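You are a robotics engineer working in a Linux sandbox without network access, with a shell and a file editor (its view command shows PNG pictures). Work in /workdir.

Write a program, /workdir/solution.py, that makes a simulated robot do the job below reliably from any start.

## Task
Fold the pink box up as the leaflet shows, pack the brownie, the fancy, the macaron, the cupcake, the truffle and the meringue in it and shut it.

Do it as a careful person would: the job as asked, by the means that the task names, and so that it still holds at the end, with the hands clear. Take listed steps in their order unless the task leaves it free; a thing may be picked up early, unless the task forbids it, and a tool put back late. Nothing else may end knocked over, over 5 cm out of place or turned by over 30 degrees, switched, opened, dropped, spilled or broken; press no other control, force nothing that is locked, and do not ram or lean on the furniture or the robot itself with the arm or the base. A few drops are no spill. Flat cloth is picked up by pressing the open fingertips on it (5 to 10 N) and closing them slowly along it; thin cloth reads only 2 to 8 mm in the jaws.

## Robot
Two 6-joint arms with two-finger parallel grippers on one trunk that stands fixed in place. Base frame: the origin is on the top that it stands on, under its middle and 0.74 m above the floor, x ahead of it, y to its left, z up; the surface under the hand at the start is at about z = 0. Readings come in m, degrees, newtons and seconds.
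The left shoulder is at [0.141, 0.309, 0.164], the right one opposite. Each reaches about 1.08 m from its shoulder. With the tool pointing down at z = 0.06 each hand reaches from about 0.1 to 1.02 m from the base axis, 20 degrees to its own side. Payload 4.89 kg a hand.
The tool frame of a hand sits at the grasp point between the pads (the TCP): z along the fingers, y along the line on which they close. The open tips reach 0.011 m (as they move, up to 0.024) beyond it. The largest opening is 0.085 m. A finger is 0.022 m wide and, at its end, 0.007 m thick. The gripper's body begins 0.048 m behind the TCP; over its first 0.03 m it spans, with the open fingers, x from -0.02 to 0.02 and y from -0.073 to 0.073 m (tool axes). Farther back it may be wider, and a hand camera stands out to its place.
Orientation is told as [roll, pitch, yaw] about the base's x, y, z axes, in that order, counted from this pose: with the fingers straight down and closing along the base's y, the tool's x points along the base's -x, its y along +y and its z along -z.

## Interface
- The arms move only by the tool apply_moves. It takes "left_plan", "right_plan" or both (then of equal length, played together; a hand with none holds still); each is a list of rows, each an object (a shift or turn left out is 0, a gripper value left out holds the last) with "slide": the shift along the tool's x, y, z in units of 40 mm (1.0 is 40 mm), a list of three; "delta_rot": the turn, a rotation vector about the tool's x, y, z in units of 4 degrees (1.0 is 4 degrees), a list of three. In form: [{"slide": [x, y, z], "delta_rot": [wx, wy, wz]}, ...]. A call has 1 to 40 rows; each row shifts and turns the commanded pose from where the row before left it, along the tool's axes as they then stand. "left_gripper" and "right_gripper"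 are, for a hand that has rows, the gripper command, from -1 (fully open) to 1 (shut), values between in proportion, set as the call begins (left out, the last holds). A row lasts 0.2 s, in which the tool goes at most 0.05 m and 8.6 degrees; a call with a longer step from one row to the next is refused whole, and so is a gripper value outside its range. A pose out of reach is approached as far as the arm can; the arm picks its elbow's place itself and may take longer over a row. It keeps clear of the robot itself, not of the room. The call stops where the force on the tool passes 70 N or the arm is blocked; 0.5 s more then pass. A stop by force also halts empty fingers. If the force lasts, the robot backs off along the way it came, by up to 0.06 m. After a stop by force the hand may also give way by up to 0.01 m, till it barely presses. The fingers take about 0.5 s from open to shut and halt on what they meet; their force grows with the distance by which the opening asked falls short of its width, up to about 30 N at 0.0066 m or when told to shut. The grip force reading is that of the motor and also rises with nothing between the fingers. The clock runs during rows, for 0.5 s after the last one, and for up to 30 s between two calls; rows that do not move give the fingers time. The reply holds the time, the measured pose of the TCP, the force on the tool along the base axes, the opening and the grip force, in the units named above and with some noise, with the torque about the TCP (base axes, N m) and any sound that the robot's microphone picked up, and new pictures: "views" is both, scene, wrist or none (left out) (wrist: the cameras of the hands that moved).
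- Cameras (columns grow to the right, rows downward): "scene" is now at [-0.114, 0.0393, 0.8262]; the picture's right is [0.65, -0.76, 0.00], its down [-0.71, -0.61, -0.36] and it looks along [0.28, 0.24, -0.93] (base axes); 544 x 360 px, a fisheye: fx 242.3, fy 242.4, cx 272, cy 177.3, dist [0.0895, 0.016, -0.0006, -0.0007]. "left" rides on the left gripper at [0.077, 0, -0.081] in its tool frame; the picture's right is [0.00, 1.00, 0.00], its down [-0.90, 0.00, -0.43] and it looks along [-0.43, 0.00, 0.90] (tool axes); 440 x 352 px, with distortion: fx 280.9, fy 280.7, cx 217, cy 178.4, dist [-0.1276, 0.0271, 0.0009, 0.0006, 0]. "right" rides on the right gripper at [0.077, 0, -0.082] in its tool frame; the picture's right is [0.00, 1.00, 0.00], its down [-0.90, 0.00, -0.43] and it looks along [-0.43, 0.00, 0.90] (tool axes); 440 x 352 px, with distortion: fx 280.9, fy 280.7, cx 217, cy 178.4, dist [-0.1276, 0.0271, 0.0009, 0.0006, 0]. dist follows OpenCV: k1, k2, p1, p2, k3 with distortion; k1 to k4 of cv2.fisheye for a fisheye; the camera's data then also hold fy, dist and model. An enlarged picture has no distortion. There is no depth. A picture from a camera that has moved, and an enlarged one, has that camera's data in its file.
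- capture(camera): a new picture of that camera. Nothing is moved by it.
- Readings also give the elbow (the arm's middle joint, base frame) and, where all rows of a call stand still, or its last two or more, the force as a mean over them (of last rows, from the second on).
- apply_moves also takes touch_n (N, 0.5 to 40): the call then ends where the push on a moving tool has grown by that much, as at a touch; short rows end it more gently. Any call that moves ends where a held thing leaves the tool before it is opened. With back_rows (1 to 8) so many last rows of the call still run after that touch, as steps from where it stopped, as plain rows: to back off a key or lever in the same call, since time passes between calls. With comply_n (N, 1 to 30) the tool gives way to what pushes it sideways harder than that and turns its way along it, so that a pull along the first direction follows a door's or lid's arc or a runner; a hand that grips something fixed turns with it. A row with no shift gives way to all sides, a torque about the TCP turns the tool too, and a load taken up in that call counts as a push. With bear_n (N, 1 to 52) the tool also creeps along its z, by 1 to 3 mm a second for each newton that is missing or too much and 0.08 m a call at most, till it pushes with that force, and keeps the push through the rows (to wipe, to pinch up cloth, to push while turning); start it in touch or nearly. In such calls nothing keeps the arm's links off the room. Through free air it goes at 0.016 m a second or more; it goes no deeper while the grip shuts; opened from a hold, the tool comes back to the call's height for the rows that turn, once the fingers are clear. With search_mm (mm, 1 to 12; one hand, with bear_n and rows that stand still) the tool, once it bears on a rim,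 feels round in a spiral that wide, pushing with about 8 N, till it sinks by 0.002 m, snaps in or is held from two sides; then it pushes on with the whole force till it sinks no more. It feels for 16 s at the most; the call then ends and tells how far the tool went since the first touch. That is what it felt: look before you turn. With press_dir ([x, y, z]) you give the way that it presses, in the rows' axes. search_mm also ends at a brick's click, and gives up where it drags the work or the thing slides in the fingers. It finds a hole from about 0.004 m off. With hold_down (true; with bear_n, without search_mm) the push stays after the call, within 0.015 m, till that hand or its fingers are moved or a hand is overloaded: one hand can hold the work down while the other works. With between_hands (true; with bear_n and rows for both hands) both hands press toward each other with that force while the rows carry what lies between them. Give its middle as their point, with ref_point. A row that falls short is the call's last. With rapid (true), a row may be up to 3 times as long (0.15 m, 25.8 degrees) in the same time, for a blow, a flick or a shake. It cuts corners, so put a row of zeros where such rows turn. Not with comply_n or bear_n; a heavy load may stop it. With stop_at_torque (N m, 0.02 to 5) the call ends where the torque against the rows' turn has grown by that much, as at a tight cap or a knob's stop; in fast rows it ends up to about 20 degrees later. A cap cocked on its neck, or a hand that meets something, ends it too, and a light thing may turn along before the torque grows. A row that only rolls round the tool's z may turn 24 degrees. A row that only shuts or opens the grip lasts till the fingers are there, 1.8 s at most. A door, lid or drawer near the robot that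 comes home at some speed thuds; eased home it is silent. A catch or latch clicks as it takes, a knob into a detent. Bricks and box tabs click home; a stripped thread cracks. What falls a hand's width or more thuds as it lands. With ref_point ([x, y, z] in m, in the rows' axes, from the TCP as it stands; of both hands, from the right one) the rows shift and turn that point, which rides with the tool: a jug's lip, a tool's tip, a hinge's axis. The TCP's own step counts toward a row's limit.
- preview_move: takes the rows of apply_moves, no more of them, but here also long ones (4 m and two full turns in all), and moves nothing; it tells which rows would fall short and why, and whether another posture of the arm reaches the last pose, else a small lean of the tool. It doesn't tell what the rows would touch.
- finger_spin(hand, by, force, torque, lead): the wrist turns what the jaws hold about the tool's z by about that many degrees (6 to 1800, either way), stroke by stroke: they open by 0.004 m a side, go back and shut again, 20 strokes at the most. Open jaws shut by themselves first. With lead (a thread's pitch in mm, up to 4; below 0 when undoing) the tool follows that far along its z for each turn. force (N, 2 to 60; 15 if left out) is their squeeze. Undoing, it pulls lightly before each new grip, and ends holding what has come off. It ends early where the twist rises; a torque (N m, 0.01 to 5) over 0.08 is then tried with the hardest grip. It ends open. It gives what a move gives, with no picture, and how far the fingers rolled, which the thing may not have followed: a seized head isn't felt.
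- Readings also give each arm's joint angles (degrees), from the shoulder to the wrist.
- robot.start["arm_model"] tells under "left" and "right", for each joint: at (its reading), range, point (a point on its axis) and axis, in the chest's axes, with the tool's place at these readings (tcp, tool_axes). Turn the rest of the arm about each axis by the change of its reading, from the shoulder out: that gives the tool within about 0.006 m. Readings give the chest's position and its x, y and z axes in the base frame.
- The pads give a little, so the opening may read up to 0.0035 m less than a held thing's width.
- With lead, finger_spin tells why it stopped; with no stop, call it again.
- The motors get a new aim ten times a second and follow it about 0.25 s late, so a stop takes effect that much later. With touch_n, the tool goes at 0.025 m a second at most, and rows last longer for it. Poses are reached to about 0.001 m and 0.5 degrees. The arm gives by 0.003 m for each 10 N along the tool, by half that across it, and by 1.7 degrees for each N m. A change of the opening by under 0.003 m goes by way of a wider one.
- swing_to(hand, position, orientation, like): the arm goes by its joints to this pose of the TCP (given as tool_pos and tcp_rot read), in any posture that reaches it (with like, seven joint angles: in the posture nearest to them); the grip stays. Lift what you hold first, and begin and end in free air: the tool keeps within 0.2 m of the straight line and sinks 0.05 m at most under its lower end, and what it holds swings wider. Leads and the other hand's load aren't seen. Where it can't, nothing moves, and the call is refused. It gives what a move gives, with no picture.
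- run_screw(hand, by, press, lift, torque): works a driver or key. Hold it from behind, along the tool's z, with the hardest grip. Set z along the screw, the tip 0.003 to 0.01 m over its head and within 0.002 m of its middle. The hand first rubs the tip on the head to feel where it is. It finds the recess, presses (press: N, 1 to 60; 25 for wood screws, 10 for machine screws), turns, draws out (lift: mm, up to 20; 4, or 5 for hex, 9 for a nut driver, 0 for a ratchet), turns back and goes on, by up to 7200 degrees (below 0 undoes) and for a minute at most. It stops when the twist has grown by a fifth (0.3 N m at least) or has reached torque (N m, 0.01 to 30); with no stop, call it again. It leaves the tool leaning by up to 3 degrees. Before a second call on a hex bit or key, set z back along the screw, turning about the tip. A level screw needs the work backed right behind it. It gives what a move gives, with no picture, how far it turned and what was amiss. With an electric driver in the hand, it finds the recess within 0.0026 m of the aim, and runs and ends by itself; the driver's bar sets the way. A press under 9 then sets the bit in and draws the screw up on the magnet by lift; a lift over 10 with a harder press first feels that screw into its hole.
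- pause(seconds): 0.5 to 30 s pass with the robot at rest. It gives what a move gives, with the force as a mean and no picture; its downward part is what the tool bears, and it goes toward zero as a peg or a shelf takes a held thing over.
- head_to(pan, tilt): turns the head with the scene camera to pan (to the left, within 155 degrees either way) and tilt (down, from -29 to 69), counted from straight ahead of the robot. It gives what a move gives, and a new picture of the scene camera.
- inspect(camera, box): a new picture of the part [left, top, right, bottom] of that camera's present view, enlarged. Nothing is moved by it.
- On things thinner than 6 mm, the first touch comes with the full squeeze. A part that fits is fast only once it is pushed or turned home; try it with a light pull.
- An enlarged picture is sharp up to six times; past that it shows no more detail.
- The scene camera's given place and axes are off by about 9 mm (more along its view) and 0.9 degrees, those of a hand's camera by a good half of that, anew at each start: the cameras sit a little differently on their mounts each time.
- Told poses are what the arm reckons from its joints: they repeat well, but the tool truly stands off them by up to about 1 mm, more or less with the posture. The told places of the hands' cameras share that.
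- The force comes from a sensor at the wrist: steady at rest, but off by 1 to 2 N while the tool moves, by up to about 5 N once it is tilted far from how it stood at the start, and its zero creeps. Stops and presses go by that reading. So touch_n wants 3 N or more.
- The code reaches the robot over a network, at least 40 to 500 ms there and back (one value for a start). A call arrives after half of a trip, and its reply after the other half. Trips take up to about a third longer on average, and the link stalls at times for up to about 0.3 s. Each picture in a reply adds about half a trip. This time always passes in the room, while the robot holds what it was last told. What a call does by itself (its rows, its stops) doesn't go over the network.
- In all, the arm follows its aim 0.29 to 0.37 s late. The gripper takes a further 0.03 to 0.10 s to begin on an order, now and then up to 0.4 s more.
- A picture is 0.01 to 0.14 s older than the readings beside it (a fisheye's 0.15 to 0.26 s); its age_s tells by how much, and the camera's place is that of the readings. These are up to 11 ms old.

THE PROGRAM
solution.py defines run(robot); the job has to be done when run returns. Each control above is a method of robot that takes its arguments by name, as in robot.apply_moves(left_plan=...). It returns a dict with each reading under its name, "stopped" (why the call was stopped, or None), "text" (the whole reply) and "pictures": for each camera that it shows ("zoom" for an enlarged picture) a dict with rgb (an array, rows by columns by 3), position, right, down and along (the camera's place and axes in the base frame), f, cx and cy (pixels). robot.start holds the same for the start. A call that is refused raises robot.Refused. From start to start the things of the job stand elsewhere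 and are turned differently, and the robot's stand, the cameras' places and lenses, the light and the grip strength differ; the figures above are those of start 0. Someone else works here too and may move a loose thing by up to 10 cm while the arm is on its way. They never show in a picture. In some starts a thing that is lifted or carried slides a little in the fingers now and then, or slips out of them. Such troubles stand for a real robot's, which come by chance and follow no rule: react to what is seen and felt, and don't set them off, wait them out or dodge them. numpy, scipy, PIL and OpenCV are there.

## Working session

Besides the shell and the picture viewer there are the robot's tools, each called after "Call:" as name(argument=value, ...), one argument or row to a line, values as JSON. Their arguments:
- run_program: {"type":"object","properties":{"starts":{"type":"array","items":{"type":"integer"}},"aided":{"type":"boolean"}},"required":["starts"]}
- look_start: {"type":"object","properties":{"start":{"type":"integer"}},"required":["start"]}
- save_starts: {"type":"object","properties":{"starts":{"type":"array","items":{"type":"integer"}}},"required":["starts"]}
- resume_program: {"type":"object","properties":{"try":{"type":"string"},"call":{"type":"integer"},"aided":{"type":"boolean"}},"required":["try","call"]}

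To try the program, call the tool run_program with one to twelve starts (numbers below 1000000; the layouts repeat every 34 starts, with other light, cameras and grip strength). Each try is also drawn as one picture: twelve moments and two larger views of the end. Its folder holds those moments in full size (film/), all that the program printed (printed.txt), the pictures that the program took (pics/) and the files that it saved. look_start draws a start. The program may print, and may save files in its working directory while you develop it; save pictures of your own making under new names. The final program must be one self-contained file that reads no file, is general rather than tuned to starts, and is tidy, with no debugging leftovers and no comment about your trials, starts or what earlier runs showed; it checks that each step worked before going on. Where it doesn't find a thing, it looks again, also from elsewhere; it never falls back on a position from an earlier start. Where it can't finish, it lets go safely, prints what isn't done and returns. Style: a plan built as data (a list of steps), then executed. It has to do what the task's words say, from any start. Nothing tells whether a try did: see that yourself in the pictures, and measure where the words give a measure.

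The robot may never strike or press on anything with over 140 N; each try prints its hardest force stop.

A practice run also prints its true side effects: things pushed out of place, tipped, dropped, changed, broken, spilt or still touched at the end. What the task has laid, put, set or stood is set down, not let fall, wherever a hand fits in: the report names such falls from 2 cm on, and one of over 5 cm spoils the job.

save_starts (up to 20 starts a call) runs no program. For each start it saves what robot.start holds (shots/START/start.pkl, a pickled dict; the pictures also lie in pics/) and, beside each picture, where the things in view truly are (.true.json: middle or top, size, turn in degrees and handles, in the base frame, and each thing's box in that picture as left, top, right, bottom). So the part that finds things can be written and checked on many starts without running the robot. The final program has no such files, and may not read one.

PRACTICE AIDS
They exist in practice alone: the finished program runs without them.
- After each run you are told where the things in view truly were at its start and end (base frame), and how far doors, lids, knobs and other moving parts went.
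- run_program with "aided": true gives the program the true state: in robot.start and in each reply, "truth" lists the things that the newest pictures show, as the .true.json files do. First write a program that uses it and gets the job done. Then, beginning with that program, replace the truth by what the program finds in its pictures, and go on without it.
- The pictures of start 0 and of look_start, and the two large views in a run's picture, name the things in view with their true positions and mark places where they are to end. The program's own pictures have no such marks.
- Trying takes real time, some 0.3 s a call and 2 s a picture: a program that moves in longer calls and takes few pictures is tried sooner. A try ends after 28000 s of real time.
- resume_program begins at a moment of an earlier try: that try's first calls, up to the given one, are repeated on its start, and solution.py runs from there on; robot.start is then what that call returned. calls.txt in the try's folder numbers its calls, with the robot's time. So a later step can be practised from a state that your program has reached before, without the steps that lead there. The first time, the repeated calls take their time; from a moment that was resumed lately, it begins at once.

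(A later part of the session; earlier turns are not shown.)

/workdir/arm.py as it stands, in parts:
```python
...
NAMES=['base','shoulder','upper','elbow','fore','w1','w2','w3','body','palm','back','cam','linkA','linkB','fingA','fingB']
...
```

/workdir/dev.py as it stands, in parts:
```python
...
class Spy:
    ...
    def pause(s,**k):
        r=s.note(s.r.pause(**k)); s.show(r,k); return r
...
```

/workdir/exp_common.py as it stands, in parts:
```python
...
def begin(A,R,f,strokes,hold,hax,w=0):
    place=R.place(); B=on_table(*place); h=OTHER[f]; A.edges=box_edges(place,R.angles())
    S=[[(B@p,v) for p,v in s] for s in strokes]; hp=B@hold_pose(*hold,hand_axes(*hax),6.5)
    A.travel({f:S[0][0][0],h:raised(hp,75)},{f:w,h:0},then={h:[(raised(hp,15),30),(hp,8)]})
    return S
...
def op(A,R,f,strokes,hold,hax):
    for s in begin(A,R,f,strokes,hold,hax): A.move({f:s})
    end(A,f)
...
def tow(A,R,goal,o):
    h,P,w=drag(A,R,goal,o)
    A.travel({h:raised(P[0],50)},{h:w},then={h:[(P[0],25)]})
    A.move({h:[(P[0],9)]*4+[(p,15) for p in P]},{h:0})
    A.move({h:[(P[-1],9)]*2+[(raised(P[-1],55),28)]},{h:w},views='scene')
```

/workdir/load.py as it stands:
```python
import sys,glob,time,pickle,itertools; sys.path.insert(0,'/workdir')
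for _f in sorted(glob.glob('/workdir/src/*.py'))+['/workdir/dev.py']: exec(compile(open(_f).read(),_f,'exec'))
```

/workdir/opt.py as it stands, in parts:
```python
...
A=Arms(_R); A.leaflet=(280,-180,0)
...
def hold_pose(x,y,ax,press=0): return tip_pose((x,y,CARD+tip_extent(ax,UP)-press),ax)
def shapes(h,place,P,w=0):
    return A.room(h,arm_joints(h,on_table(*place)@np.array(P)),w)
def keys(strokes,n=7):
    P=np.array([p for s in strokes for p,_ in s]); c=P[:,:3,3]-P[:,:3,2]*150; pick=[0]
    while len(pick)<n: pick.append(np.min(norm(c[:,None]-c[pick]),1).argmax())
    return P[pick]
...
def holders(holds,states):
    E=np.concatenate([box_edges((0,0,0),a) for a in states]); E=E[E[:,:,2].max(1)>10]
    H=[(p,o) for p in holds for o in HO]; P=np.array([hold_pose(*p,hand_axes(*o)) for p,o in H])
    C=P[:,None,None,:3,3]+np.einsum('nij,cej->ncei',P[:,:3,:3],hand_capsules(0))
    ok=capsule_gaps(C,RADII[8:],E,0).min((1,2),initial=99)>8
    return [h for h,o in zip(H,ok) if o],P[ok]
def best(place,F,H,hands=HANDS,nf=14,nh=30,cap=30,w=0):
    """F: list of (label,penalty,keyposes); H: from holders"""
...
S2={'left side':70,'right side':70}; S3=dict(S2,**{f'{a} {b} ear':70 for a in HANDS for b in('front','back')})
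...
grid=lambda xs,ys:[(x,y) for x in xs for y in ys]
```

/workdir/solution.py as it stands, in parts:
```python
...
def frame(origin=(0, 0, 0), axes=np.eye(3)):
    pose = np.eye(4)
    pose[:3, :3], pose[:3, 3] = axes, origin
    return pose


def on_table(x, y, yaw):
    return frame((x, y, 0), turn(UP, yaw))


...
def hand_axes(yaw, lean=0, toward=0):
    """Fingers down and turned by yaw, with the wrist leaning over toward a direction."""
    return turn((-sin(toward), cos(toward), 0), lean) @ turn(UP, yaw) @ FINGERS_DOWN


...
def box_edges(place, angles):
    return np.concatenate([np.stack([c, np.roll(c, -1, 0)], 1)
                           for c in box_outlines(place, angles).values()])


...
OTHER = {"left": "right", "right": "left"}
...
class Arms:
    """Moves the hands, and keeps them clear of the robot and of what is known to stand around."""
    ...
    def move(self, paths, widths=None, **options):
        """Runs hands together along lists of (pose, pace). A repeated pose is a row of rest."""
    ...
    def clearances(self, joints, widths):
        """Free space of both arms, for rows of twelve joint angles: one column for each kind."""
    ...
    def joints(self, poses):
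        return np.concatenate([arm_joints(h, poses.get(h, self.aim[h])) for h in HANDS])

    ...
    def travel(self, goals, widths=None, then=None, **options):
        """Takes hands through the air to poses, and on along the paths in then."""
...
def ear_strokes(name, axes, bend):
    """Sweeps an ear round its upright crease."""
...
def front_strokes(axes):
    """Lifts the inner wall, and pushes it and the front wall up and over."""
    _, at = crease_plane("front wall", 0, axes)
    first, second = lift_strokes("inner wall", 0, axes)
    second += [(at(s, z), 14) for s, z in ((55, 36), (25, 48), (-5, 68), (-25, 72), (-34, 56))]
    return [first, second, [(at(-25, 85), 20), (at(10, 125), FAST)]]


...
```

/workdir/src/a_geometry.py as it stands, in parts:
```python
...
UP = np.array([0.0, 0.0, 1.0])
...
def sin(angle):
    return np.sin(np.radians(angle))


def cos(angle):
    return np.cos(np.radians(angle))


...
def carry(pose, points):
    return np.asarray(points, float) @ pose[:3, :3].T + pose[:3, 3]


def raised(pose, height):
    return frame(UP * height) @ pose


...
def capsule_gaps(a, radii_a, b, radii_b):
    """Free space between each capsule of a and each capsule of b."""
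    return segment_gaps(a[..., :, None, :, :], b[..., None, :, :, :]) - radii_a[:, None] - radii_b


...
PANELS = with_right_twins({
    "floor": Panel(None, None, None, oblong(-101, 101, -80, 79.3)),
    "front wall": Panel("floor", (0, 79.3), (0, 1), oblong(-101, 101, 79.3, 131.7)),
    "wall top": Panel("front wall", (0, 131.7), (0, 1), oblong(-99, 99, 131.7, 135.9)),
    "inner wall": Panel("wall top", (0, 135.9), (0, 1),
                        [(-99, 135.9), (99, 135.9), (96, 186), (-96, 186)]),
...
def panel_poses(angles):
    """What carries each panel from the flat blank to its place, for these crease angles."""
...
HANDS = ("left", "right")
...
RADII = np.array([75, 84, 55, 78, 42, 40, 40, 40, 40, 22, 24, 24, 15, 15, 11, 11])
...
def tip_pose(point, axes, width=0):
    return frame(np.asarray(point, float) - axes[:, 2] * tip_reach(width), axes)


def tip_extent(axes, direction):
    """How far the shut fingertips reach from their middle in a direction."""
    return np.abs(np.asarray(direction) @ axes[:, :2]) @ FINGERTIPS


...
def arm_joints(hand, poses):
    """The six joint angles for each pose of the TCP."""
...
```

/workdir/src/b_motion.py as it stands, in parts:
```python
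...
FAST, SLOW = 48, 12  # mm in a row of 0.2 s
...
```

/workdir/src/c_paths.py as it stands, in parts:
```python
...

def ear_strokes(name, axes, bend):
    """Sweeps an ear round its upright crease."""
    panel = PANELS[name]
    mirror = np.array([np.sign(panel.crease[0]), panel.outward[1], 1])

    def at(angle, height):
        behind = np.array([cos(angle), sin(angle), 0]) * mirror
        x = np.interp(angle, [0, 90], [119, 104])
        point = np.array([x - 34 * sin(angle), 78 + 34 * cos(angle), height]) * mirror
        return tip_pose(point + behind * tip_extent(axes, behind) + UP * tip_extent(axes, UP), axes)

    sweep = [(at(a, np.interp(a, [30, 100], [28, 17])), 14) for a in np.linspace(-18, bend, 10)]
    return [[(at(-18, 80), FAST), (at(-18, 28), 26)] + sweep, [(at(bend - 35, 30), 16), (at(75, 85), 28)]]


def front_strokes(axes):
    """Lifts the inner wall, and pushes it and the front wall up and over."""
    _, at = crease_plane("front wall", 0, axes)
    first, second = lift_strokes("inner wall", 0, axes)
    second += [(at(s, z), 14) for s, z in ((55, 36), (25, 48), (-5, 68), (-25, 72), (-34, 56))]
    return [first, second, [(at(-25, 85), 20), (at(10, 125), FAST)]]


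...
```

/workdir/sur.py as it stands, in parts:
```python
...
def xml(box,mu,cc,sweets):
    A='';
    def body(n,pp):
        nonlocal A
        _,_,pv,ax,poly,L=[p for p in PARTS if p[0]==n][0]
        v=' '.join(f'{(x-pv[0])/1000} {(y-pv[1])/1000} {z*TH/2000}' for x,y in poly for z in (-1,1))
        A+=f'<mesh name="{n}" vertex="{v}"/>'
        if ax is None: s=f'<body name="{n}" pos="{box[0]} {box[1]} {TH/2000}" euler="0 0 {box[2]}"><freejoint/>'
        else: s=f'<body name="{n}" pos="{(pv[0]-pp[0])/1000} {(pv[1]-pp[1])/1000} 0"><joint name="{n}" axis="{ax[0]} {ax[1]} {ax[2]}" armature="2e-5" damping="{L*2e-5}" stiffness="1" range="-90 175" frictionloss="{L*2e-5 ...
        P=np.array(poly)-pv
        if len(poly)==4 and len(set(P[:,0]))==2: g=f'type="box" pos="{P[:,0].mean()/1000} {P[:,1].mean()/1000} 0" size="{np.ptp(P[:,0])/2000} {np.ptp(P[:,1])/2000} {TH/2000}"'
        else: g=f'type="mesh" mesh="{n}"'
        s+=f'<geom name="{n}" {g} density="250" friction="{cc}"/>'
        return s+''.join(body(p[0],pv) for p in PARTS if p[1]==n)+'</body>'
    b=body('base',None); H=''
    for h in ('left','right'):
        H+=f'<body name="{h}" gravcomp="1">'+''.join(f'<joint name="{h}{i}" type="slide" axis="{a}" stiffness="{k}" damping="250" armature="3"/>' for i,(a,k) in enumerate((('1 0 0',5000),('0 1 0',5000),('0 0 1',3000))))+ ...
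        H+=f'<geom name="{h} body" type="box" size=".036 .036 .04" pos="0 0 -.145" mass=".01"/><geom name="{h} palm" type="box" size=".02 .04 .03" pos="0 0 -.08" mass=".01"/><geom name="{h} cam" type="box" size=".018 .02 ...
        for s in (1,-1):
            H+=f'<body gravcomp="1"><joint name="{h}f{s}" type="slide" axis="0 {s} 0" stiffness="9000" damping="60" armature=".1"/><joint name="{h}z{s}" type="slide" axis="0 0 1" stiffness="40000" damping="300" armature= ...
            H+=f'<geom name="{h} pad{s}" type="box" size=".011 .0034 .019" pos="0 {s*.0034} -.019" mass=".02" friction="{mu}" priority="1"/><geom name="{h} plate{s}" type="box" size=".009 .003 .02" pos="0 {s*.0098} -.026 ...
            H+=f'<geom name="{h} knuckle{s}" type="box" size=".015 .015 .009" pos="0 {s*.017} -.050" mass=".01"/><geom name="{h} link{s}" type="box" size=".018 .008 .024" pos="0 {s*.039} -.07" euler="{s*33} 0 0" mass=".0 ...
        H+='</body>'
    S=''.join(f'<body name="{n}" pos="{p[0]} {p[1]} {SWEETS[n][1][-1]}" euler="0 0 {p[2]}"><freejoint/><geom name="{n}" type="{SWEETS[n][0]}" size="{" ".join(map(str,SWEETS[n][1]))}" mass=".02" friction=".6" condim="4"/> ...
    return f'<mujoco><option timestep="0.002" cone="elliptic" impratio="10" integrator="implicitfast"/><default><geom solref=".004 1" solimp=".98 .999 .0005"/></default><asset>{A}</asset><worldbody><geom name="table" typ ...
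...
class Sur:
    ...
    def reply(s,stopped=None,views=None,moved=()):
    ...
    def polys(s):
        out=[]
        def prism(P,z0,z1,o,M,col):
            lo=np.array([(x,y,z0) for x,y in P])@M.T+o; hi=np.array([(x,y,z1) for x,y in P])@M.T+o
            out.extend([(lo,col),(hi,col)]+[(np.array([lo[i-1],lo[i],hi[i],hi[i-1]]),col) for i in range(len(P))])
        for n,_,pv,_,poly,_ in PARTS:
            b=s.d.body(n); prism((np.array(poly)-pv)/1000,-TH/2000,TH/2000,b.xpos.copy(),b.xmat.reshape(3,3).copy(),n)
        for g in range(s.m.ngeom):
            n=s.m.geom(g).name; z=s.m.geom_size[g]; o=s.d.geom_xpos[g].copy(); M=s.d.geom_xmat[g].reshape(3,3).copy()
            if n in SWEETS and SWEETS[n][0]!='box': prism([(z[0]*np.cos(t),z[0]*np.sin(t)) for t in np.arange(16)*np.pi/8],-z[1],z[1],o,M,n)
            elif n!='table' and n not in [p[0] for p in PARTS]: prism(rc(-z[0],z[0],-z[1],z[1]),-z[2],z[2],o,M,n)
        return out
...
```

View /workdir/runs/021_start3/film.png

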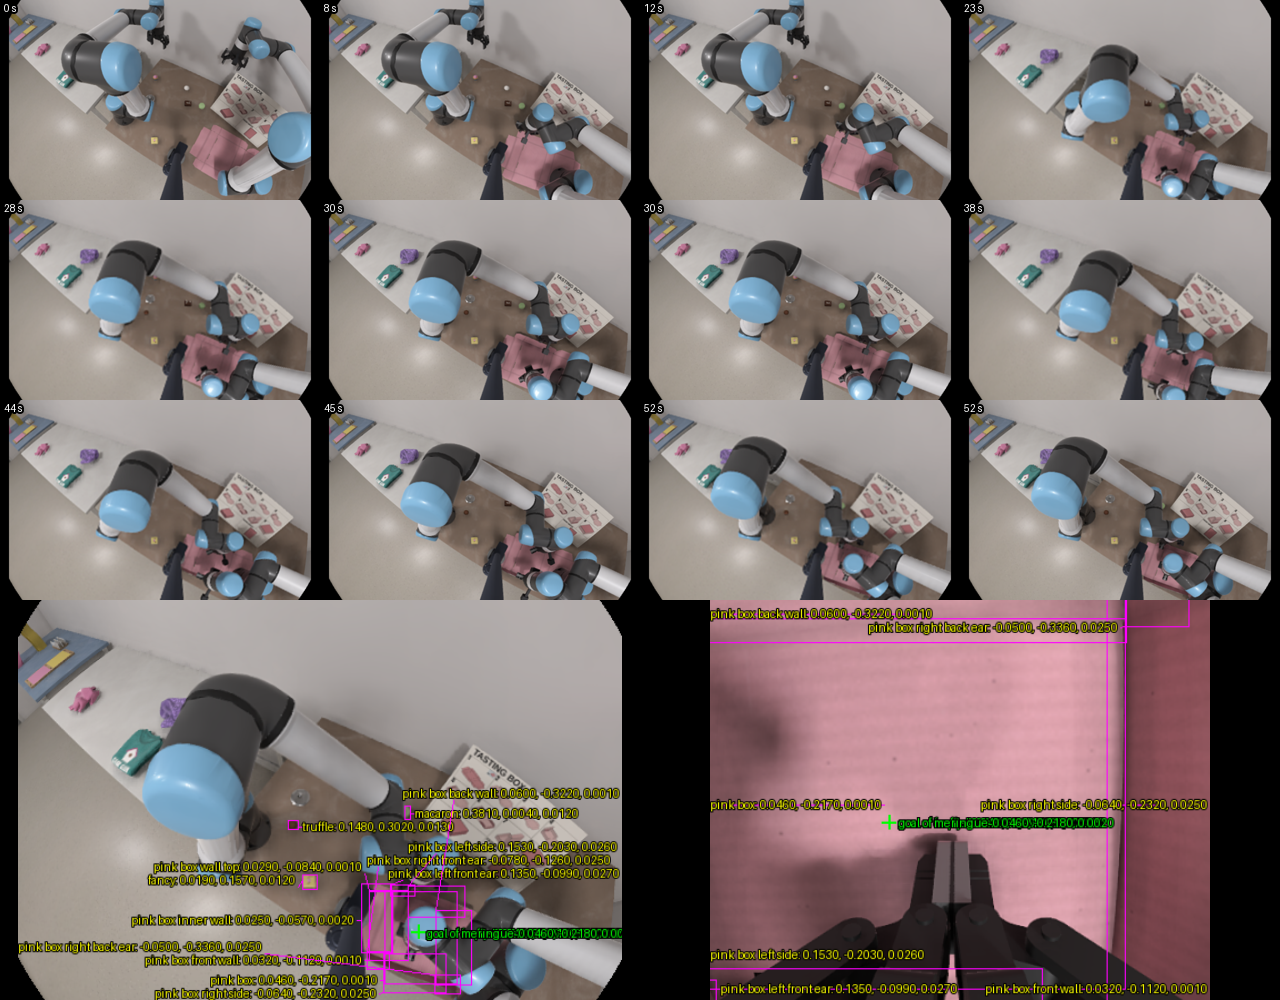

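```bash
cd /workdir && tail -3 runs/021_start3/calls.txt && cat > e2.py <<'E'
def run(robot):
    R=Spy(robot); A=Arms(R); B=on_table(80,-188,5)
    def sh(): print('     ',A.reply['right_tool_pos'],A.reply['right_tcp_rot'],A.reply['right_joint angles'],A.reply['right_moment'],A.reply['right_opening'])
    sh()
    for i in range(3): A.reply=R.pause(seconds=.6); sh()
    for p,v in ear_strokes('left front ear',hand_axes(90),125)[0][1:8:2]:
        A.move({'left':[(B@p,v)]}); sh()
E
cat src/*.py dev.py exp_common.py e2.py > solution.py
```

```text
14 44.8 s apply_moves
15 48.6 s apply_moves
16 51.7 s apply_moves
```

Call:
resume_program(
  try="runs/021_start3",
  call=15,
  aided=true,
)

```text
start 3: the program ran to its end; ended at 57 s after 7 calls; force stops 0; side effects: cake box is still touched; cake box left front ear is still touched; picture: runs/022_start3/film.png
truly, at the start (base frame, m): pink box middle [0.152, -0.25, 0.001], turned 178.0 degrees; brownie middle [0.348, 0.095, 0.011], turned -62.0 degrees; pink box inside top [0.152, -0.251, 0.002], turned 178.0 degrees; fancy middle [0.019, 0.157, 0.012], turned -146.0 degrees; macaron middle [0.381, 0.004, 0.012], turned 34.0 degrees; cupcake middle [0.42, 0.401, 0.018], turned -161.0 degrees; meringue middle [0.462, 0.159, 0.016], turned -152.0 degrees; leaflet middle [0.443, -0.281, 0.133], turned -104.0 degrees; plug middle [0.25, 0.34, 0.014], turned -168.0 degrees; pink box left front ear middle [0.283, -0.149, 0.001], turned to -0.0 degrees (shut 90.0, open 0.0); pink box left side middle [0.279, -0.255, 0.001], turned to 0.0 degrees (shut 90.0, open 0.0)
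truly, at the end (base frame, m): pink box middle [0.08, -0.188, 0.004], turned -175.0 degrees; pink box inside top [0.08, -0.189, 0.004], turned -175.0 degrees; fancy middle [0.019, 0.157, 0.012], turned -146.0 degrees; macaron middle [0.381, 0.004, 0.012], turned 34.0 degrees; cupcake middle [0.42, 0.401, 0.018], turned -161.0 degrees; truffle middle [0.148, 0.302, 0.013], turned -97.0 degrees; meringue middle [0.462, 0.159, 0.016], turned -152.0 degrees; pink box right side middle [-0.03, -0.199, 0.028], turned to 68.3 degrees (shut 90.0, open 0.0); pink box front wall middle [0.071, -0.083, 0.003], turned to -7.4 degrees (shut 90.0, open 0.0); pink box wall top middle [0.068, -0.055, 0.001], turned to 6.3 degrees (shut 90.0, open 0.0); pink box left side middle [0.173, -0.181, 0.028], turned to 107.0 degrees (shut 90.0, open 0.0); pink box right back ear middle [-0.021, -0.303, 0.024], turned to -0.1 degrees (shut 90.0, open 0.0); pink box inner wall middle [0.066, -0.027, 0.001], turned to -0.0 degrees (shut 90.0, open 0.0); pink box right front ear middle [-0.039, -0.093, 0.031], turned to 0.0 degrees (shut 90.0, open 0.0); pink box back wall middle [0.089, -0.294, 0.001], turned to 1.7 degrees (shut 90.0, open 0.0); pink box lid middle [0.098, -0.395, 0.002], turned to 0.6 degrees (shut 90.0, open 0.0)
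truly, parts that move: pink box left front ear turns from 90 (shut) to 0 (open) degrees: -0 at the start, -0 to 26.6 on the way, 26.6 at the end; pink box left side turns from 90 (shut) to 0 (open) degrees: 0 at the start, 0 to 136.8 on the way, 107 at the end; pink box front wall turns from 90 (shut) to 0 (open) degrees: 0 at the start, -7.4 to 0 on the way, -7.4 at the end; pink box wall top turns from 90 (shut) to 0 (open) degrees: -0 at the start, -0 to 6.3 on the way, 6.3 at the end; pink box inner wall turns from 90 (shut) to 0 (open) degrees: -0 at the start, -0 to -0 on the way, -0 at the end; pink box left back ear turns from 90 (shut) to 0 (open) degrees: 0 at the start, -0.5 to 0 on the way, -0.5 at the end; pink box back wall turns from 90 (shut) to 0 (open) degrees: -0 at the start, -0 to 1.7 on the way, 1.7 at the end; pink box right front ear turns from 90 (shut) to 0 (open) degrees: 0 at the start, 0 to 0.1 on the way, 0 at the end
      [0.0211, -0.1963, 0.0271] [0.0, 15.1, 94.9] [71.3, -13.8, 0.0, 151.9, 124.2, 96.0, -22.9] [-0.05, 0.05, 0.01] 0.0
50 L o0 F[0,-1,-1] R o0 F[0,-5,21] B[ 80. -188. 5.] t0 rs=68 ls=69
      [0.0211, -0.1963, 0.0271] [0.0, 15.1, 94.9] [71.3, -13.8, 0.0, 151.9, 124.2, 96.0, -22.9] [-0.03, 0.05, 0.03] 0.0
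51 L o0 F[-1,-1,-1] R o0 F[0,-5,21] B[ 80. -188. 5.] t0 rs=68 ls=69
      [0.0211, -0.1962, 0.0271] [0.0, 15.1, 94.9] [71.3, -13.8, 0.0, 151.9, 124.2, 96.0, -22.9] [-0.03, 0.0, 0.03] 0.0
52 L o0 F[0,-1,0] R o0 F[0,-5,21] B[ 80. -188. 5.] t0 rs=68 ls=69
      [0.0211, -0.1962, 0.0271] [0.0, 15.1, 94.9] [71.3, -13.8, 0.0, 151.9, 124.3, 96.0, -22.9] [-0.03, 0.04, 0.03] 0.0
54 L3 o0 F[0,1,-1] R o0 F[0,-4,21] B[ 80. -188. 5.] t0 rs=68 ls=69
      [0.0211, -0.1961, 0.0271] [0.0, 15.0, 94.9] [71.3, -13.9, 0.0, 152.0, 124.3, 96.0, -22.9] [0.01, 0.04, 0.03] 0.0
55 L1 o0 F[0,0,0] R o0 F[0,-4,21] B[ 80. -188. 5.] t0 lfe=4 rs=68 ls=72
      [0.0211, -0.1961, 0.0271] [0.0, 15.0, 94.9] [71.3, -13.9, 0.0, 152.0, 124.3, 96.0, -22.9] [0.0, 0.04, 0.02] 0.0
56 L2 o0 F[1,-1,0] R o0 F[0,-4,21] B[ 80. -188. 5.] t0 lfe=12 rs=68 ls=91
      [0.0211, -0.196, 0.0271] [0.0, 15.0, 94.9] [71.3, -13.9, 0.0, 152.0, 124.3, 95.9, -22.9] [0.01, 0.06, 0.01] 0.0
57 L2 o0 F[16,15,10] R o0 F[-2,-8,30] B[ 80. -188. 5.] t2 lfe=27 rs=68 fw=-7 wt=6 ls=107 bw=2
      [0.0206, -0.1961, 0.0297] [0.1, 15.1, 94.9] [71.3, -14.3, 0.0, 151.7, 123.4, 95.9, -22.9] [-0.03, 0.12, -0.01] 0.0
```

```bash
cd /workdir && python3 - <<'E'
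s=open('/workdir/src/c_paths.py').read()
a=s.index('def ear_strokes'); b=s.index('def front_strokes')
s=s[:a]+'''def ear_strokes(name, axes, bend):
    """Sweeps an ear round its upright crease. The finger must not overhang, or the side gives instead."""
    panel = PANELS[name]
    mirror = np.array([np.sign(panel.crease[0]), panel.outward[1], 1])

    def at(angle, height=18):
        behind = np.array([cos(angle), sin(angle), 0]) * mirror
        point = np.array([110 - 36 * sin(angle), 78 + 36 * cos(angle), height]) * mirror
        return tip_pose(point + behind * tip_extent(axes, behind) + UP * tip_extent(axes, UP), axes)

    sweep = [(at(a), 14) for a in np.linspace(-25, bend, 11)]
    return [[(at(-25, 80), FAST), (at(-25), 26)] + sweep, [(at(bend - 35, 30), 16), (at(75, 85), 28)]]


'''+s[b:]
open('/workdir/src/c_paths.py','w').write(s)
E
cat > tmp/o4.py <<'E'
import sys; sys.path.insert(0,'/workdir')
from opt import *
def show(k,r): print(k,float(r[0]),float(r[1]),*r[2:]) if len(r)>1 else None
def eo(name):
    p=PANELS[name]; sx=np.sign(p.crease[0]); d=int(sx*p.outward[1]); F=[]
    for y in (0,20*d,40*d,180,180+20*d,180+40*d):
        for l in (8,16,24):
            for t in range(0,360,20):
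                if l*cos(t)*sx>=5+(y*d%180)*.15: F.append(((y,l,t),l*.3,keys(ear_strokes(name,hand_axes(y,l,t),135),6)))
    return F
pl=eval(sys.argv[1])
for k,hs in {'left front ear':grid([-60,-10],[-55,-10])+[(-60,40)],'right front ear':grid([60,10],[-55,-10])+[(50,40)],'left back ear':grid([-55,0],[50,10])+[(0,105)],'right back ear':grid([0,55],[50,10])+[(0,105),(55,-30)]}.items():
    show(k,best(pl,eo(k),holders(hs,[S2 if 'front' in k else S3]),nf=30,nh=60,cap=25))
E
export OMP_NUM_THREADS=1; (python3 tmp/o4.py "(75,-185,5)" > tmp/a.txt & python3 tmp/o4.py "(108,-210,-20)" > tmp/b.txt; wait); cat tmp/a.txt tmp/b.txt
```

```text
left front ear 21.7 33.0 left (0, 8, 0) (-60, -10) (90, 15, 120)
right front ear 11.4 18.6 right (-40, 24, 200) (50, 40) (45, 0, 0)
left back ear 19.3 26.2 left (140, 16, 20) (-55, 50) (135, 15, 150)
right back ear 14.7 21.9 right (220, 24, 120) (55, 10) (90, 0, 0)
left front ear 18.7 22.0 left (20, 8, 0) (-60, -10) (45, 15, 120)
right front ear -3.3 2.4 right (160, 16, 240) (60, -10) (45, 15, 0)
left back ear 18.4 25.5 left (180, 16, 40) (-55, 10) (0, 30, 180)
right back ear 17.8 25.2 right (0, 24, 140) (55, 50) (45, 0, 0)
```

```bash
cd /workdir && cat > e3.py <<'E'
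def run(robot):
    R=Spy(robot); A=Arms(R); A.leaflet=(349,-258,-14); R.capture(camera='scene')
    H=hand_axes
    op(A,R,'left',ear_strokes('left front ear',H(0,8,0),125),(-60,-10),(90,15,120))
    op(A,R,'left',ear_strokes('left back ear',H(140,16,20),140),(-55,50),(135,15,150))
    op(A,R,'right',ear_strokes('right back ear',H(220,24,120),140),(55,10),(90,0,0))
    op(A,R,'right',ear_strokes('right front ear',H(-40,24,200),125),(50,40),(45,0,0))
    tow(A,R,np.array([108,-210,-20]),[(tip_pose((101,0,30),H(a)),46,0) for a in (90,270)])
    f='left'; S=begin(A,R,f,front_strokes(H(270)),(-20,-20),(0,45,180))
    A.move({f:S[0]}); A.move({f:S[1][:7]})
    for s in S[1][7:11]: A.move({f:[s]})
    R.capture(camera='right')
E
cat src/*.py dev.py exp_common.py e3.py > solution.py
```

```text
(no output)
```

Call:
resume_program(
  try="runs/021_start3",
  call=14,
  aided=true,
)

```text
start 3: the program crashed; ended at 83 s after 12 calls; force stops 1, the hardest at 72 N; side effects: cake box right front ear is still touched; cake box right back ear is still touched; picture: runs/023_start3/film.png
truly, at the start (base frame, m): pink box middle [0.152, -0.25, 0.001], turned 178.0 degrees; brownie middle [0.348, 0.095, 0.011], turned -62.0 degrees; pink box inside top [0.152, -0.251, 0.002], turned 178.0 degrees; fancy middle [0.019, 0.157, 0.012], turned -146.0 degrees; macaron middle [0.381, 0.004, 0.012], turned 34.0 degrees; cupcake middle [0.42, 0.401, 0.018], turned -161.0 degrees; meringue middle [0.462, 0.159, 0.016], turned -152.0 degrees; leaflet middle [0.443, -0.281, 0.133], turned -104.0 degrees; plug middle [0.25, 0.34, 0.014], turned -168.0 degrees; pink box left front ear middle [0.283, -0.149, 0.001], turned to -0.0 degrees (shut 90.0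, open 0.0); pink box left side middle [0.279, -0.255, 0.001], turned to 0.0 degrees (shut 90.0, open 0.0)
truly, at the end (base frame, m): pink box middle [0.097, -0.168, 0.001], turned -179.0 degrees; pink box inside top [0.097, -0.17, 0.002], turned -179.0 degrees; fancy middle [0.019, 0.157, 0.012], turned -146.0 degrees; cupcake middle [0.42, 0.401, 0.018], turned -161.0 degrees; meringue middle [0.462, 0.159, 0.016], turned -152.0 degrees; pink box right back ear middle [0.006, -0.271, 0.028], turned to 26.2 degrees (shut 90.0, open 0.0); pink box back wall middle [0.099, -0.274, 0.001], turned to -0.0 degrees (shut 90.0, open 0.0); pink box right side middle [-0.007, -0.169, 0.027], turned to 81.7 degrees (shut 90.0, open 0.0); pink box right lid wing middle [-0.018, -0.381, 0.001], turned to 0.5 degrees (shut 90.0, open 0.0); pink box front wall middle [0.096, -0.063, 0.001], turned to 0.1 degrees (shut 90.0, open 0.0); pink box wall top middle [0.096, -0.034, 0.001], turned to -0.0 degrees (shut 90.0, open 0.0); pink box lid middle [0.1, -0.376, 0.001], turned to 0.0 degrees (shut 90.0, open 0.0); pink box inner wall middle [0.096, -0.006, 0.001], turned to -0.0 degrees (shut 90.0, open 0.0); pink box left lid wing middle [0.218, -0.379, 0.001], turned to 0.4 degrees (shut 90.0, open 0.0); leaflet middle [0.443, -0.281, 0.133], turned -104.0 degrees
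truly, parts that move: pink box left front ear turns from 90 (shut) to 0 (open) degrees: -0 at the start, -0 to 130.6 on the way, 64.5 at the end; pink box left side turns from 90 (shut) to 0 (open) degrees: 0 at the start, 0 to 136.8 on the way, 47 at the end; pink box front wall turns from 90 (shut) to 0 (open) degrees: 0 at the start, 0 to 0.1 on the way, 0.1 at the end; pink box wall top turns from 90 (shut) to 0 (open) degrees: -0 at the start, -0 to -0 on the way, -0 at the end; pink box inner wall turns from 90 (shut) to 0 (open) degrees: -0 at the start, -0 to -0 on the way, -0 at the end; pink box left back ear turns from 90 (shut) to 0 (open) degrees: 0 at the start, -1.6 to 0 on the way, -1.3 at the end; pink box back wall turns from 90 (shut) to 0 (open) degrees: -0 at the start, -0 to 0.1 on the way, -0 at the end; pink box right front ear turns from 90 (shut) to 0 (open) degrees: 0 at the start, 0 to 0.1 on the way, 0 at the end
49 L16 o0 F[0,-1,0] R16 o0 F[-1,-6,18] B[ 80. -188. 5.] t0 rs=68
53 L15 o0 F[0,0,0] R o0 F[0,-5,18] B[ 80. -188. 5.] t0 lfe=131 rs=68
54 L5 o0 F[0,-1,0] R o0 F[-1,-5,18] B[ 81. -188. 5.] t0 rs=68 lfe=66
56 L o0 F[0,-1,-1] R2 o0 F[0,0,0] B[ 80. -188. 5.] t0 rs=68 ls=62
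63 L31 o0 F[0,-1,0] R31 o0 F[3,-4,17] B[ 80. -188. 5.] t0 rs=68 ls=62
66 L15 o0 F[0,-1,-1] R o0 F[-5,2,15] B[ 70. -188. 1.] t0 ls=46 lbe=-2 rs=68
68 L5 o0 F[0,-1,-1] R o0 F[-4,2,15] B[ 70. -188. 1.] t0 rs=68 lbe=-2 ls=46
69 L o0 F[0,-1,-1] R2 o0 F[0,0,0] B[ 70. -188. 1.] t0 lbe=-2 rs=68 ls=46 lfe=65
78 L40 o0 F[-1,0,-1] R40 o0 F[0,0,0] B[ 70. -188. 1.] t0 ls=46 lfe=65 rs=68 lbe=-2
80 L2 o0 F[-2,4,15] R2 o0 F[1,0,0] B[ 70. -188. 1.] t0 ls=46 lfe=65 rs=68 lbe=-2
  !! ['right hand out of reach, approached as far as the arm can: row 15 (row 15: the arm would meet the other arm; short by 0.01 m and 0.0 degrees)', 'stops so far: 1, the hardest at 72 N', 'stopped in row 15 (right hand): the force on the tool passed its limit at 72 N (the readings are from after the stop); the commanded pose is now the m']
83 L o0 F[0,0,0] R15 o0 F[0,-1,0] B[ 97. -167. 0.] t0 ls=47 rs=82 lfe=64 lbe=-1
Traceback (most recent call last):
  File "solution.py", line 521, in run
    op(A,R,'right',ear_strokes('right back ear',H(220,24,120),140),(55,10),(90,0,0))
    ~~^^^^^^^^^^^^^^^^^^^^^^^^^^^^^^^^^^^^^^^^^^^^^^^^^^^^^^^^^^^^^^^^^^^^^^^^^^^^^^
  File "solution.py", line 494, in op
    for s in begin(A,R,f,strokes,hold,hax): A.move({f:s})
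                                            ~~~~~~^^^^^^^
  File "solution.py", line 300, in move
    raise Trouble(f"a move was cut short: {self.reply['stopped'] or 'out of reach'}")
<run_path>.Trouble: a move was cut short: stopped in row 15 (right hand): the force on the tool passed its limit at 72 N (the readings are from after the stop); the commanded pose is now the measured one
```

```bash
cd /workdir && ls runs/023_start3/film runs/023_start3/pics && python3 - <<'E'
import cv2,glob,numpy as np
fs=sorted(glob.glob('/workdir/runs/023_start3/film/*'))[-6:]
ims=[cv2.imread(f) for f in fs]; print(ims[0].shape)
h,w=ims[0].shape[:2]
ims=[cv2.resize(i[int(h*.42):,int(w*.48):int(w*.92)],(420,366),interpolation=cv2.INTER_CUBIC) for i in ims]
for i,f in zip(ims,fs): cv2.putText(i,f[-10:],(3,14),0,.5,(0,255,255))
cv2.imwrite('/workdir/tmp/m.png',np.vstack([np.hstack(ims[:3]),np.hstack(ims[3:])]))
E
```

```text
runs/023_start3/film:
00_0s.png
01_8s.png
02_23s.png
03_28s.png
04_38s.png
05_45s.png
06_45s.png
07_56s.png
08_63s.png
09_68s.png
10_78s.png
11_83s.png

runs/023_start3/pics:
021_scene.json
021_scene.png
022_scene.json
022_scene.png
027_scene.json
027_scene.png
033_scene.json
033_scene.png
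(400, 640, 3)
```

View /workdir/tmp/m.png

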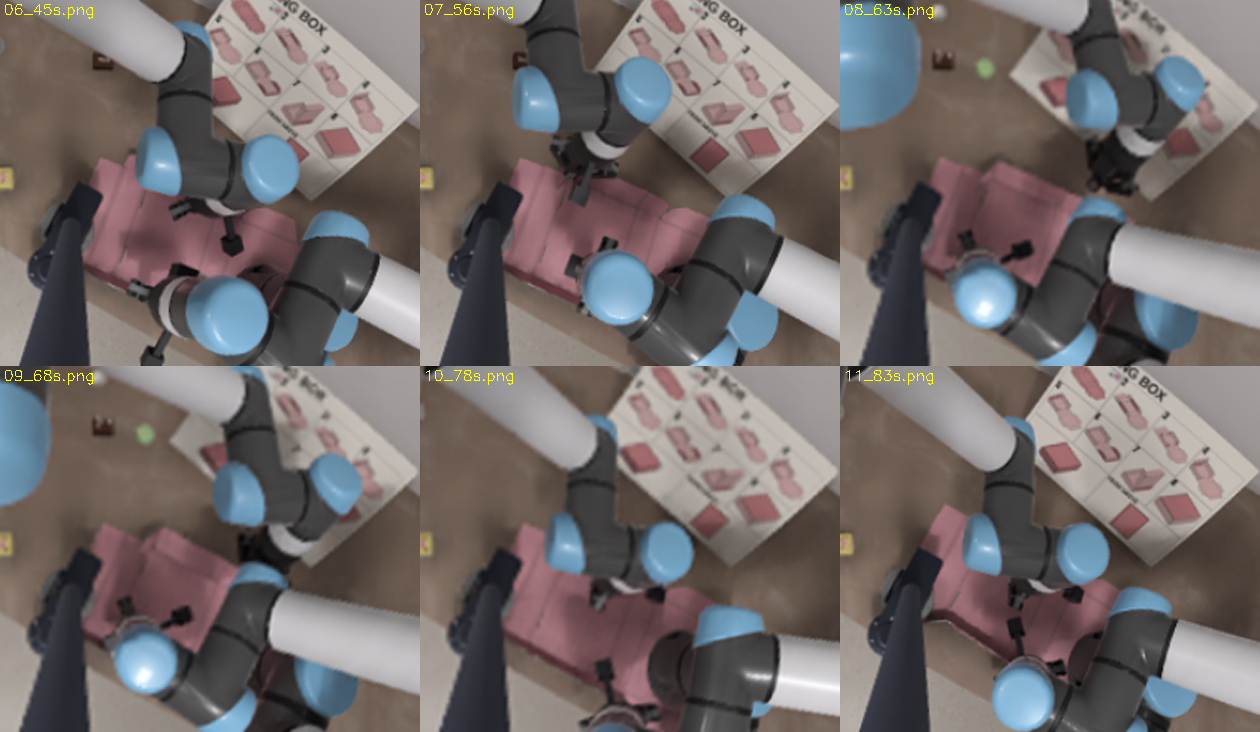

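```bash
cd /workdir && cat > tmp/c1.py <<'E'
import sys; sys.path.insert(0,'/workdir')
from opt import *; from arm import NAMES
pl=(70,-188,1); P=[p for s in ear_strokes('right back ear',hand_axes(220,24,120),140) for p,_ in s][10:13]
g,C=shapes('right',pl,P); g2,C2=shapes('left',pl,[hold_pose(55,10,hand_axes(90))])
G=capsule_gaps(C,RADII,C2,RADII)
for p,x in zip(P,G): print([(round(x.flat[k]),NAMES[k//16],NAMES[k%16]) for k in np.argsort(x.ravel())[:6]])
E
python3 tmp/c1.py
python3 - <<'E'
s=open('/workdir/src/c_paths.py').read()
a=s.index('def ear_strokes'); b=s.index('def front_strokes')
s=s[:a]+'''def ear_grasp(name, yaw, angle):
    """The pose that pinches an ear from above, with the ear turned in by an angle."""
    panel = PANELS[name]
    side, end = np.sign(panel.crease[0]), panel.outward[1]
    angles = {panel.parent: 80}
    upright = panel_poses(angles)[name]
    pinch = tip_pose(carry(upright, (side * 132, end * 114, 0)), hand_axes(yaw, side * 10))
    return panel_poses({**angles, name: angle})[name] @ np.linalg.inv(upright) @ pinch


'''+s[b:]
open('/workdir/src/c_paths.py','w').write(s)
s=open('/workdir/sur.py').read()
a=s.index('<geom name="{h} plate{s}"'); b=s.index("'\n",a)
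s=s[:a]+'<geom name="{h} plate{s}" type="mesh" mesh="fol{s}" mass=".01" friction=".5"/>'+s[b:]
s=s.replace("b=body('base',None); H=''","b=body('base',None); H=''\n    for s in (1,-1): A+=f'<mesh name=\"fol{s}\" vertex=\"'+' '.join(f'{x*k} {s*y} {z}' for k in(1,-1) for x,y,z in((.008,.007,-.006),(.008,.0125,-.006),(.0135,.031,-.043),(.0135,.005,-.045)))+'\"/>'")
s=s.replace("            elif n!='table' and","            elif 'plate' in n: pass\n            elif n!='table' and")
open('/workdir/sur.py','w').write(s)
E
cat > tmp/o4.py <<'E'
import sys; sys.path.insert(0,'/workdir')
from opt import *
for pl in ((75,-185,5),(108,-210,-20)):
  for k in [n for n in PANELS if 'ear' in n]:
    o=[]
    for h in HANDS:
        for y in (90,270):
            P=[ear_grasp(k,y,a) for a in range(0,141,10)]; g=shapes(h,pl,P)[0].min(); g=min(g,shapes(h,pl,P[:1]+[raised(P[0],50)],50)[0].min()); q=arm_joints(h,on_table(*pl)@np.array(P))
            o.append((h[0],y,round(g),round(q[0,5]),round(q[-1,5])))
    print(k,o)
E
python3 tmp/o4.py
```

```text
[(15, 'cam', 'linkA'), (23, 'cam', 'body'), (26, 'w1', 'w2'), (29, 'w1', 'w3'), (30, 'cam', 'palm'), (33, 'fore', 'w2')]
[(14, 'w1', 'w2'), (16, 'w1', 'w3'), (20, 'cam', 'linkA'), (23, 'fore', 'w2'), (24, 'fore', 'w3'), (28, 'cam', 'body')]
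[(7, 'w1', 'w2'), (8, 'w1', 'w3'), (17, 'fore', 'w3'), (17, 'fore', 'w2'), (26, 'cam', 'linkA'), (34, 'cam', 'body')]
left front ear [('l', 90, -15, 151, -63), ('l', 270, 47, -29, 117), ('r', 90, -13, -49, 165), ('r', 270, 47, 131, -15)]
left back ear [('l', 90, 45, 160, 20), ('l', 270, 45, -20, -160), ('r', 90, -48, -95, 64), ('r', 270, -8, 85, -116)]
right front ear [('l', 90, -59, -173, 43), ('l', 270, -59, 7, -137), ('r', 90, 11, -3, 132), ('r', 270, -33, 177, -48)]
right back ear [('l', 90, -10, -175, -37), ('l', 270, 35, 5, 143), ('r', 90, -86, -9, -154), ('r', 270, -48, 171, 26)]
left front ear [('l', 90, -19, 125, -89), ('l', 270, 12, -55, 91), ('r', 90, -23, -44, 170), ('r', 270, 12, 136, -10)]
left back ear [('l', 90, 5, 139, -3), ('l', 270, -17, -41, 177), ('r', 90, -103, -108, 63), ('r', 270, -90, 72, -117)]
right front ear [('l', 90, -43, 150, 11), ('l', 270, -43, -30, -169), ('r', 90, -9, 8, 145), ('r', 270, -9, -172, -35)]
right back ear [('l', 90, -23, 160, -64), ('l', 270, 29, -20, 116), ('r', 90, -55, 20, -132), ('r', 270, -11, -160, 48)]
```

```bash
cd /workdir && cat >> exp_common.py <<'E'
PARK={'right':frame((400,-560,380),hand_axes(0)),'left':frame((380,330,330),hand_axes(-45))}
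def ear(A,R,name,h,yaw,bend):
    place=R.place(); B=on_table(*place); A.edges=box_edges(place,R.angles())
    G=lambda a,up=0:B@ear_grasp(name,yaw,a)@frame((0,0,-up))
    A.travel({h:G(0,50),OTHER[h]:PARK[OTHER[h]]},{h:50},then={h:[(G(0),25)]})
    A.move({h:[(G(0),9)]*3+[(G(a),20) for a in np.arange(bend,0,-8.3)[::-1]]},{h:0})
    A.move({h:[(G(a),20) for a in np.arange(bend*.52,bend,8.3)[::-1]]})
    A.move({h:[(G(bend*.52),9)]+[(G(bend*.52,50),25)]},{h:20},views='scene')
E
cat > tmp/c1.py <<'E'
import sys; sys.path.insert(0,'/workdir')
from opt import *; exec(open('exp_common.py').read())
for k,h,y in (('left front ear','left',270),('left back ear','left',270),('right back ear','left',270),('right front ear','right',90)):
    print(A.clearances([A.joints({h:on_table(80,-188,5)@ear_grasp(k,y,a),OTHER[h]:PARK[OTHER[h]]}) for a in range(0,141,10)],{'left':30,'right':30}).min(0))
E
python3 tmp/c1.py
cat > e3.py <<'E'
def run(robot):
    R=Spy(robot); A=Arms(R); A.leaflet=(349,-258,-14); R.capture(camera='scene')
    H=hand_axes
    ear(A,R,'right front ear','right',90,125)
    ear(A,R,'left front ear','left',270,125)
    ear(A,R,'left back ear','left',270,135)
    ear(A,R,'right back ear','left',270,135)
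    tow(A,R,np.array([108,-210,-20]),[(tip_pose((101,0,30),H(a)),46,0) for a in (90,270)])
    f='left'; S=begin(A,R,f,front_strokes(H(270)),(-20,-20),(0,45,180))
    A.move({f:S[0]}); A.move({f:S[1][:7]})
    for s in S[1][7:11]: A.move({f:[s]})
    R.capture(camera='right')
E
cat src/*.py dev.py exp_common.py e3.py > solution.py
```

```text
[ 50.4 -23.6  99.   91.1 304.3  99.    2.6]
[  44.5  -23.6   99.    91.1  304.3   99.  -104.3]
[ 33.8 -23.6  99.   91.1 304.3  99.  -15.7]
[ 91.1 254.3  99.   12.4 -23.6  99.  226.7]
```

Call:
resume_program(
  try="runs/021_start3",
  call=14,
  aided=true,
)

```text
start 3: the program crashed; ended at 73 s after 9 calls; force stops 0; side effects: none; picture: runs/024_start3/film.png
truly, at the start (base frame, m): pink box middle [0.152, -0.25, 0.001], turned 178.0 degrees; brownie middle [0.348, 0.095, 0.011], turned -62.0 degrees; pink box inside top [0.152, -0.251, 0.002], turned 178.0 degrees; fancy middle [0.019, 0.157, 0.012], turned -146.0 degrees; macaron middle [0.381, 0.004, 0.012], turned 34.0 degrees; cupcake middle [0.42, 0.401, 0.018], turned -161.0 degrees; meringue middle [0.462, 0.159, 0.016], turned -152.0 degrees; leaflet middle [0.443, -0.281, 0.133], turned -104.0 degrees; plug middle [0.25, 0.34, 0.014], turned -168.0 degrees; pink box left front ear middle [0.283, -0.149, 0.001], turned to -0.0 degrees (shut 90.0, open 0.0); pink box left side middle [0.279, -0.255, 0.001], turned to 0.0 degrees (shut 90.0, open 0.0)
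truly, at the end (base frame, m): pink box middle [0.083, -0.219, 0.001], turned -173.0 degrees; brownie middle [0.348, 0.095, 0.011], turned -62.0 degrees; pink box inside top [0.083, -0.22, 0.002], turned -173.0 degrees; fancy middle [0.019, 0.157, 0.012], turned -146.0 degrees; cupcake middle [0.42, 0.401, 0.018], turned -161.0 degrees; truffle middle [0.148, 0.302, 0.013], turned -97.0 degrees; pink box left side middle [0.193, -0.206, 0.025], turned to 69.1 degrees (shut 90.0, open 0.0); pink box front wall middle [0.071, -0.114, 0.001], turned to 0.9 degrees (shut 90.0, open 0.0); pink box wall top middle [0.068, -0.086, 0.002], turned to 0.1 degrees (shut 90.0, open 0.0); pink box inner wall middle [0.064, -0.058, 0.002], turned to -0.0 degrees (shut 90.0, open 0.0); pink box left back ear middle [0.205, -0.311, 0.025], turned to -0.1 degrees (shut 90.0, open 0.0); pink box right side middle [-0.027, -0.232, 0.025], turned to 68.3 degrees (shut 90.0, open 0.0); pink box back wall middle [0.096, -0.324, 0.001], turned to -0.0 degrees (shut 90.0, open 0.0); pink box right back ear middle [-0.014, -0.336, 0.025], turned to -0.1 degrees (shut 90.0, open 0.0); leaflet middle [0.443, -0.281, 0.133], turned -104.0 degrees; pink box left lid wing middle [0.225, -0.415, 0.001], turned to 0.1 degrees (shut 90.0, open 0.0)
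truly, parts that move: pink box left front ear turns from 90 (shut) to 0 (open) degrees: -0 at the start, -0 to 115.9 on the way, 55.7 at the end; pink box left side turns from 90 (shut) to 0 (open) degrees: 0 at the start, 0 to 82.5 on the way, 69.1 at the end; pink box right side turns from 90 (shut) to 0 (open) degrees: 68.4 at the start, 68.3 to 82.9 on the way, 68.3 at the end; pink box right front ear turns from 90 (shut) to 0 (open) degrees: 0 at the start, 0 to 117.4 on the way, 57.4 at the end; pink box left back ear turns from 90 (shut) to 0 (open) degrees: -0.1 at the start, -0.1 to -0.1 on the way, -0.1 at the end; pink box front wall turns from 90 (shut) to 0 (open) degrees: 0 at the start, 0 to 0.9 on the way, 0.9 at the end; pink box right back ear turns from 90 (shut) to 0 (open) degrees: -0.1 at the start, -0.1 to -0.1 on the way, -0.1 at the end; pink box back wall turns from 90 (shut) to 0 (open) degrees: 0 at the start, -0.1 to 0 on the way, -0 at the end
49 L17 o0 F[0,-1,0] R17 o50 F[0,0,0] B[ 80. -188. 5.] t0 rs=68 ls=69
54 L o0 F[0,0,-1] R19 o2 F[0,0,4] B[ 69. -202. -3.] t0 rfe=117 rs=83 fw=1 ls=68
57 L o0 F[1,0,-1] R8 o2 F[0,-1,3] B[ 69. -202. -3.] t0 rfe=58 fw=1 rs=81 ls=68
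58 L o0 F[0,-1,-1] R3 o20 F[0,0,0] B[ 69. -202. -3.] t0 rfe=57 rs=69 fw=1 ls=68
64 L22 o50 F[0,-1,-1] R22 o20 F[0,0,0] B[ 69. -202. -3.] t0 ls=68 fw=1 rfe=57 rs=69
69 L19 o2 F[0,-1,2] R o20 F[0,0,0] B[ 83. -219. 6.] t0 lfe=116 ls=82 fw=1 rfe=57 rs=68
71 L8 o2 F[1,-2,2] R o20 F[0,0,0] B[ 83. -219. 7.] t0 lfe=56 fw=1 ls=81 rfe=57 rs=68
73 L3 o20 F[1,-1,-1] R o20 F[1,0,0] B[ 83. -219. 7.] t0 ls=69 fw=1 rfe=57 rs=68
Traceback (most recent call last):
  File "solution.py", line 525, in run
    ear(A,R,'left back ear','left',270,135)
    ~~~^^^^^^^^^^^^^^^^^^^^^^^^^^^^^^^^^^^^
  File "solution.py", line 516, in ear
    A.travel({h:G(0,50),OTHER[h]:PARK[OTHER[h]]},{h:50},then={h:[(G(0),25)]})
    ~~~~~~~~^^^^^^^^^^^^^^^^^^^^^^^^^^^^^^^^^^^^^^^^^^^^^^^^^^^^^^^^^^^^^^^^^
  File "solution.py", line 368, in travel
    raise Trouble("no room for the hand")
<run_path>.Trouble: no room for the hand
```

```bash
cd /workdir && cat > tmp/o4.py <<'E'
import sys; sys.path.insert(0,'/workdir')
from opt import *
def show(k,r): print(k,float(r[0]),float(r[1]),*r[2:]) if len(r)>1 else None
H=holders(grid([-60,-30,0,30,60],[-50,0,50])+grid([-50,0,50],[108,-108]),[S2,S3])
for pl in eval(sys.argv[1]):
  print(pl)
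  for k,h,y in (('left front ear','left',270),('left back ear','left',270),('right back ear','left',270),('right front ear','right',90)):
    show(k,best(pl,[(y,0,np.array([ear_grasp(k,y,a) for a in np.linspace(0,135,6)]+[raised(ear_grasp(k,y,a),50) for a in (0,70)]))],H,hands=[h],cap=30,w=20))
E
export OMP_NUM_THREADS=1; (python3 tmp/o4.py "[(75,-185,5),(75,-195,5)]" > tmp/a.txt & python3 tmp/o4.py "[(75,-185,9),(80,-200,3)]" > tmp/b.txt; wait); cat tmp/a.txt tmp/b.txt
```

```text
(75, -185, 5)
left front ear 29.1 30.9 left 270 (-60, 0) (45, 15, 120)
left back ear 28.2 32.7 left 270 (-60, -50) (0, 30, 150)
right back ear -55.1 -54.2 left 270 (-30, 50) (90, 15, 150)
right front ear 10.2 11.1 right 90 (0, 50) (90, 15, 0)
(75, -195, 5)
left front ear 29.1 30.9 left 270 (-60, 0) (45, 15, 120)
left back ear 28.2 34.0 left 270 (-30, 0) (0, 30, 150)
right back ear -61.6 -58.9 left 270 (60, 0) (150, 45, 150)
right front ear 19.4 20.3 right 90 (30, 0) (45, 15, 30)
(75, -185, 9)
left front ear 29.1 30.9 left 270 (-60, 0) (45, 15, 120)
left back ear 28.2 31.0 left 270 (-60, -50) (0, 30, 120)
right back ear -59.3 -58.4 left 270 (-30, 50) (90, 15, 150)
right front ear 21.2 22.1 right 90 (30, 0) (45, 15, 0)
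(80, -200, 3)
left front ear 29.1 30.9 left 270 (-60, 0) (45, 15, 120)
left back ear 28.2 30.2 left 270 (-30, 0) (0, 30, 150)
right back ear -61.2 -59.4 left 270 (-30, 0) (0, 30, 150)
right front ear 17.9 18.8 right 90 (30, 0) (45, 15, 30)
```

```bash
cd /workdir && tail -2 runs/024_start3/calls.txt && sed -i "s/^PARK=.*/PARK={'right':frame((-170,-215,300),hand_axes(90)),'left':frame((380,330,330),hand_axes(-45))}/" exp_common.py && python3 tmp/c1.py && cat > e3.py <<'E'
def run(robot):
    R=Spy(robot); A=Arms(R); A.leaflet=(349,-258,-14); R.capture(camera='scene')
    H=hand_axes
    ear(A,R,'right back ear','left',270,140)
    ear(A,R,'left back ear','left',270,135)
    tow(A,R,np.array([108,-210,-20]),[(tip_pose((101,0,30),H(a)),46,0) for a in (90,270)])
    f='left'; S=begin(A,R,f,front_strokes(H(270)),(-20,-20),(0,45,180)); R.capture(camera='scene')
    A.move({f:S[0]}); A.move({f:S[1][:7]})
    for s in S[1][7:11]: A.move({f:[s]})
E
cat src/*.py dev.py exp_common.py e3.py > solution.py
```

```text
22 71.3 s apply_moves
23 72.9 s apply_moves
[ 50.4 -23.6  99.   91.1 224.3  99.  134.5]
[ 44.5 -23.6  99.   91.1 224.3  99.   53.4]
[ 33.8 -23.6  99.   91.1 224.3  99.  -10.8]
[ 91.1 254.3  99.   12.4 -23.6  99.  226.7]
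```

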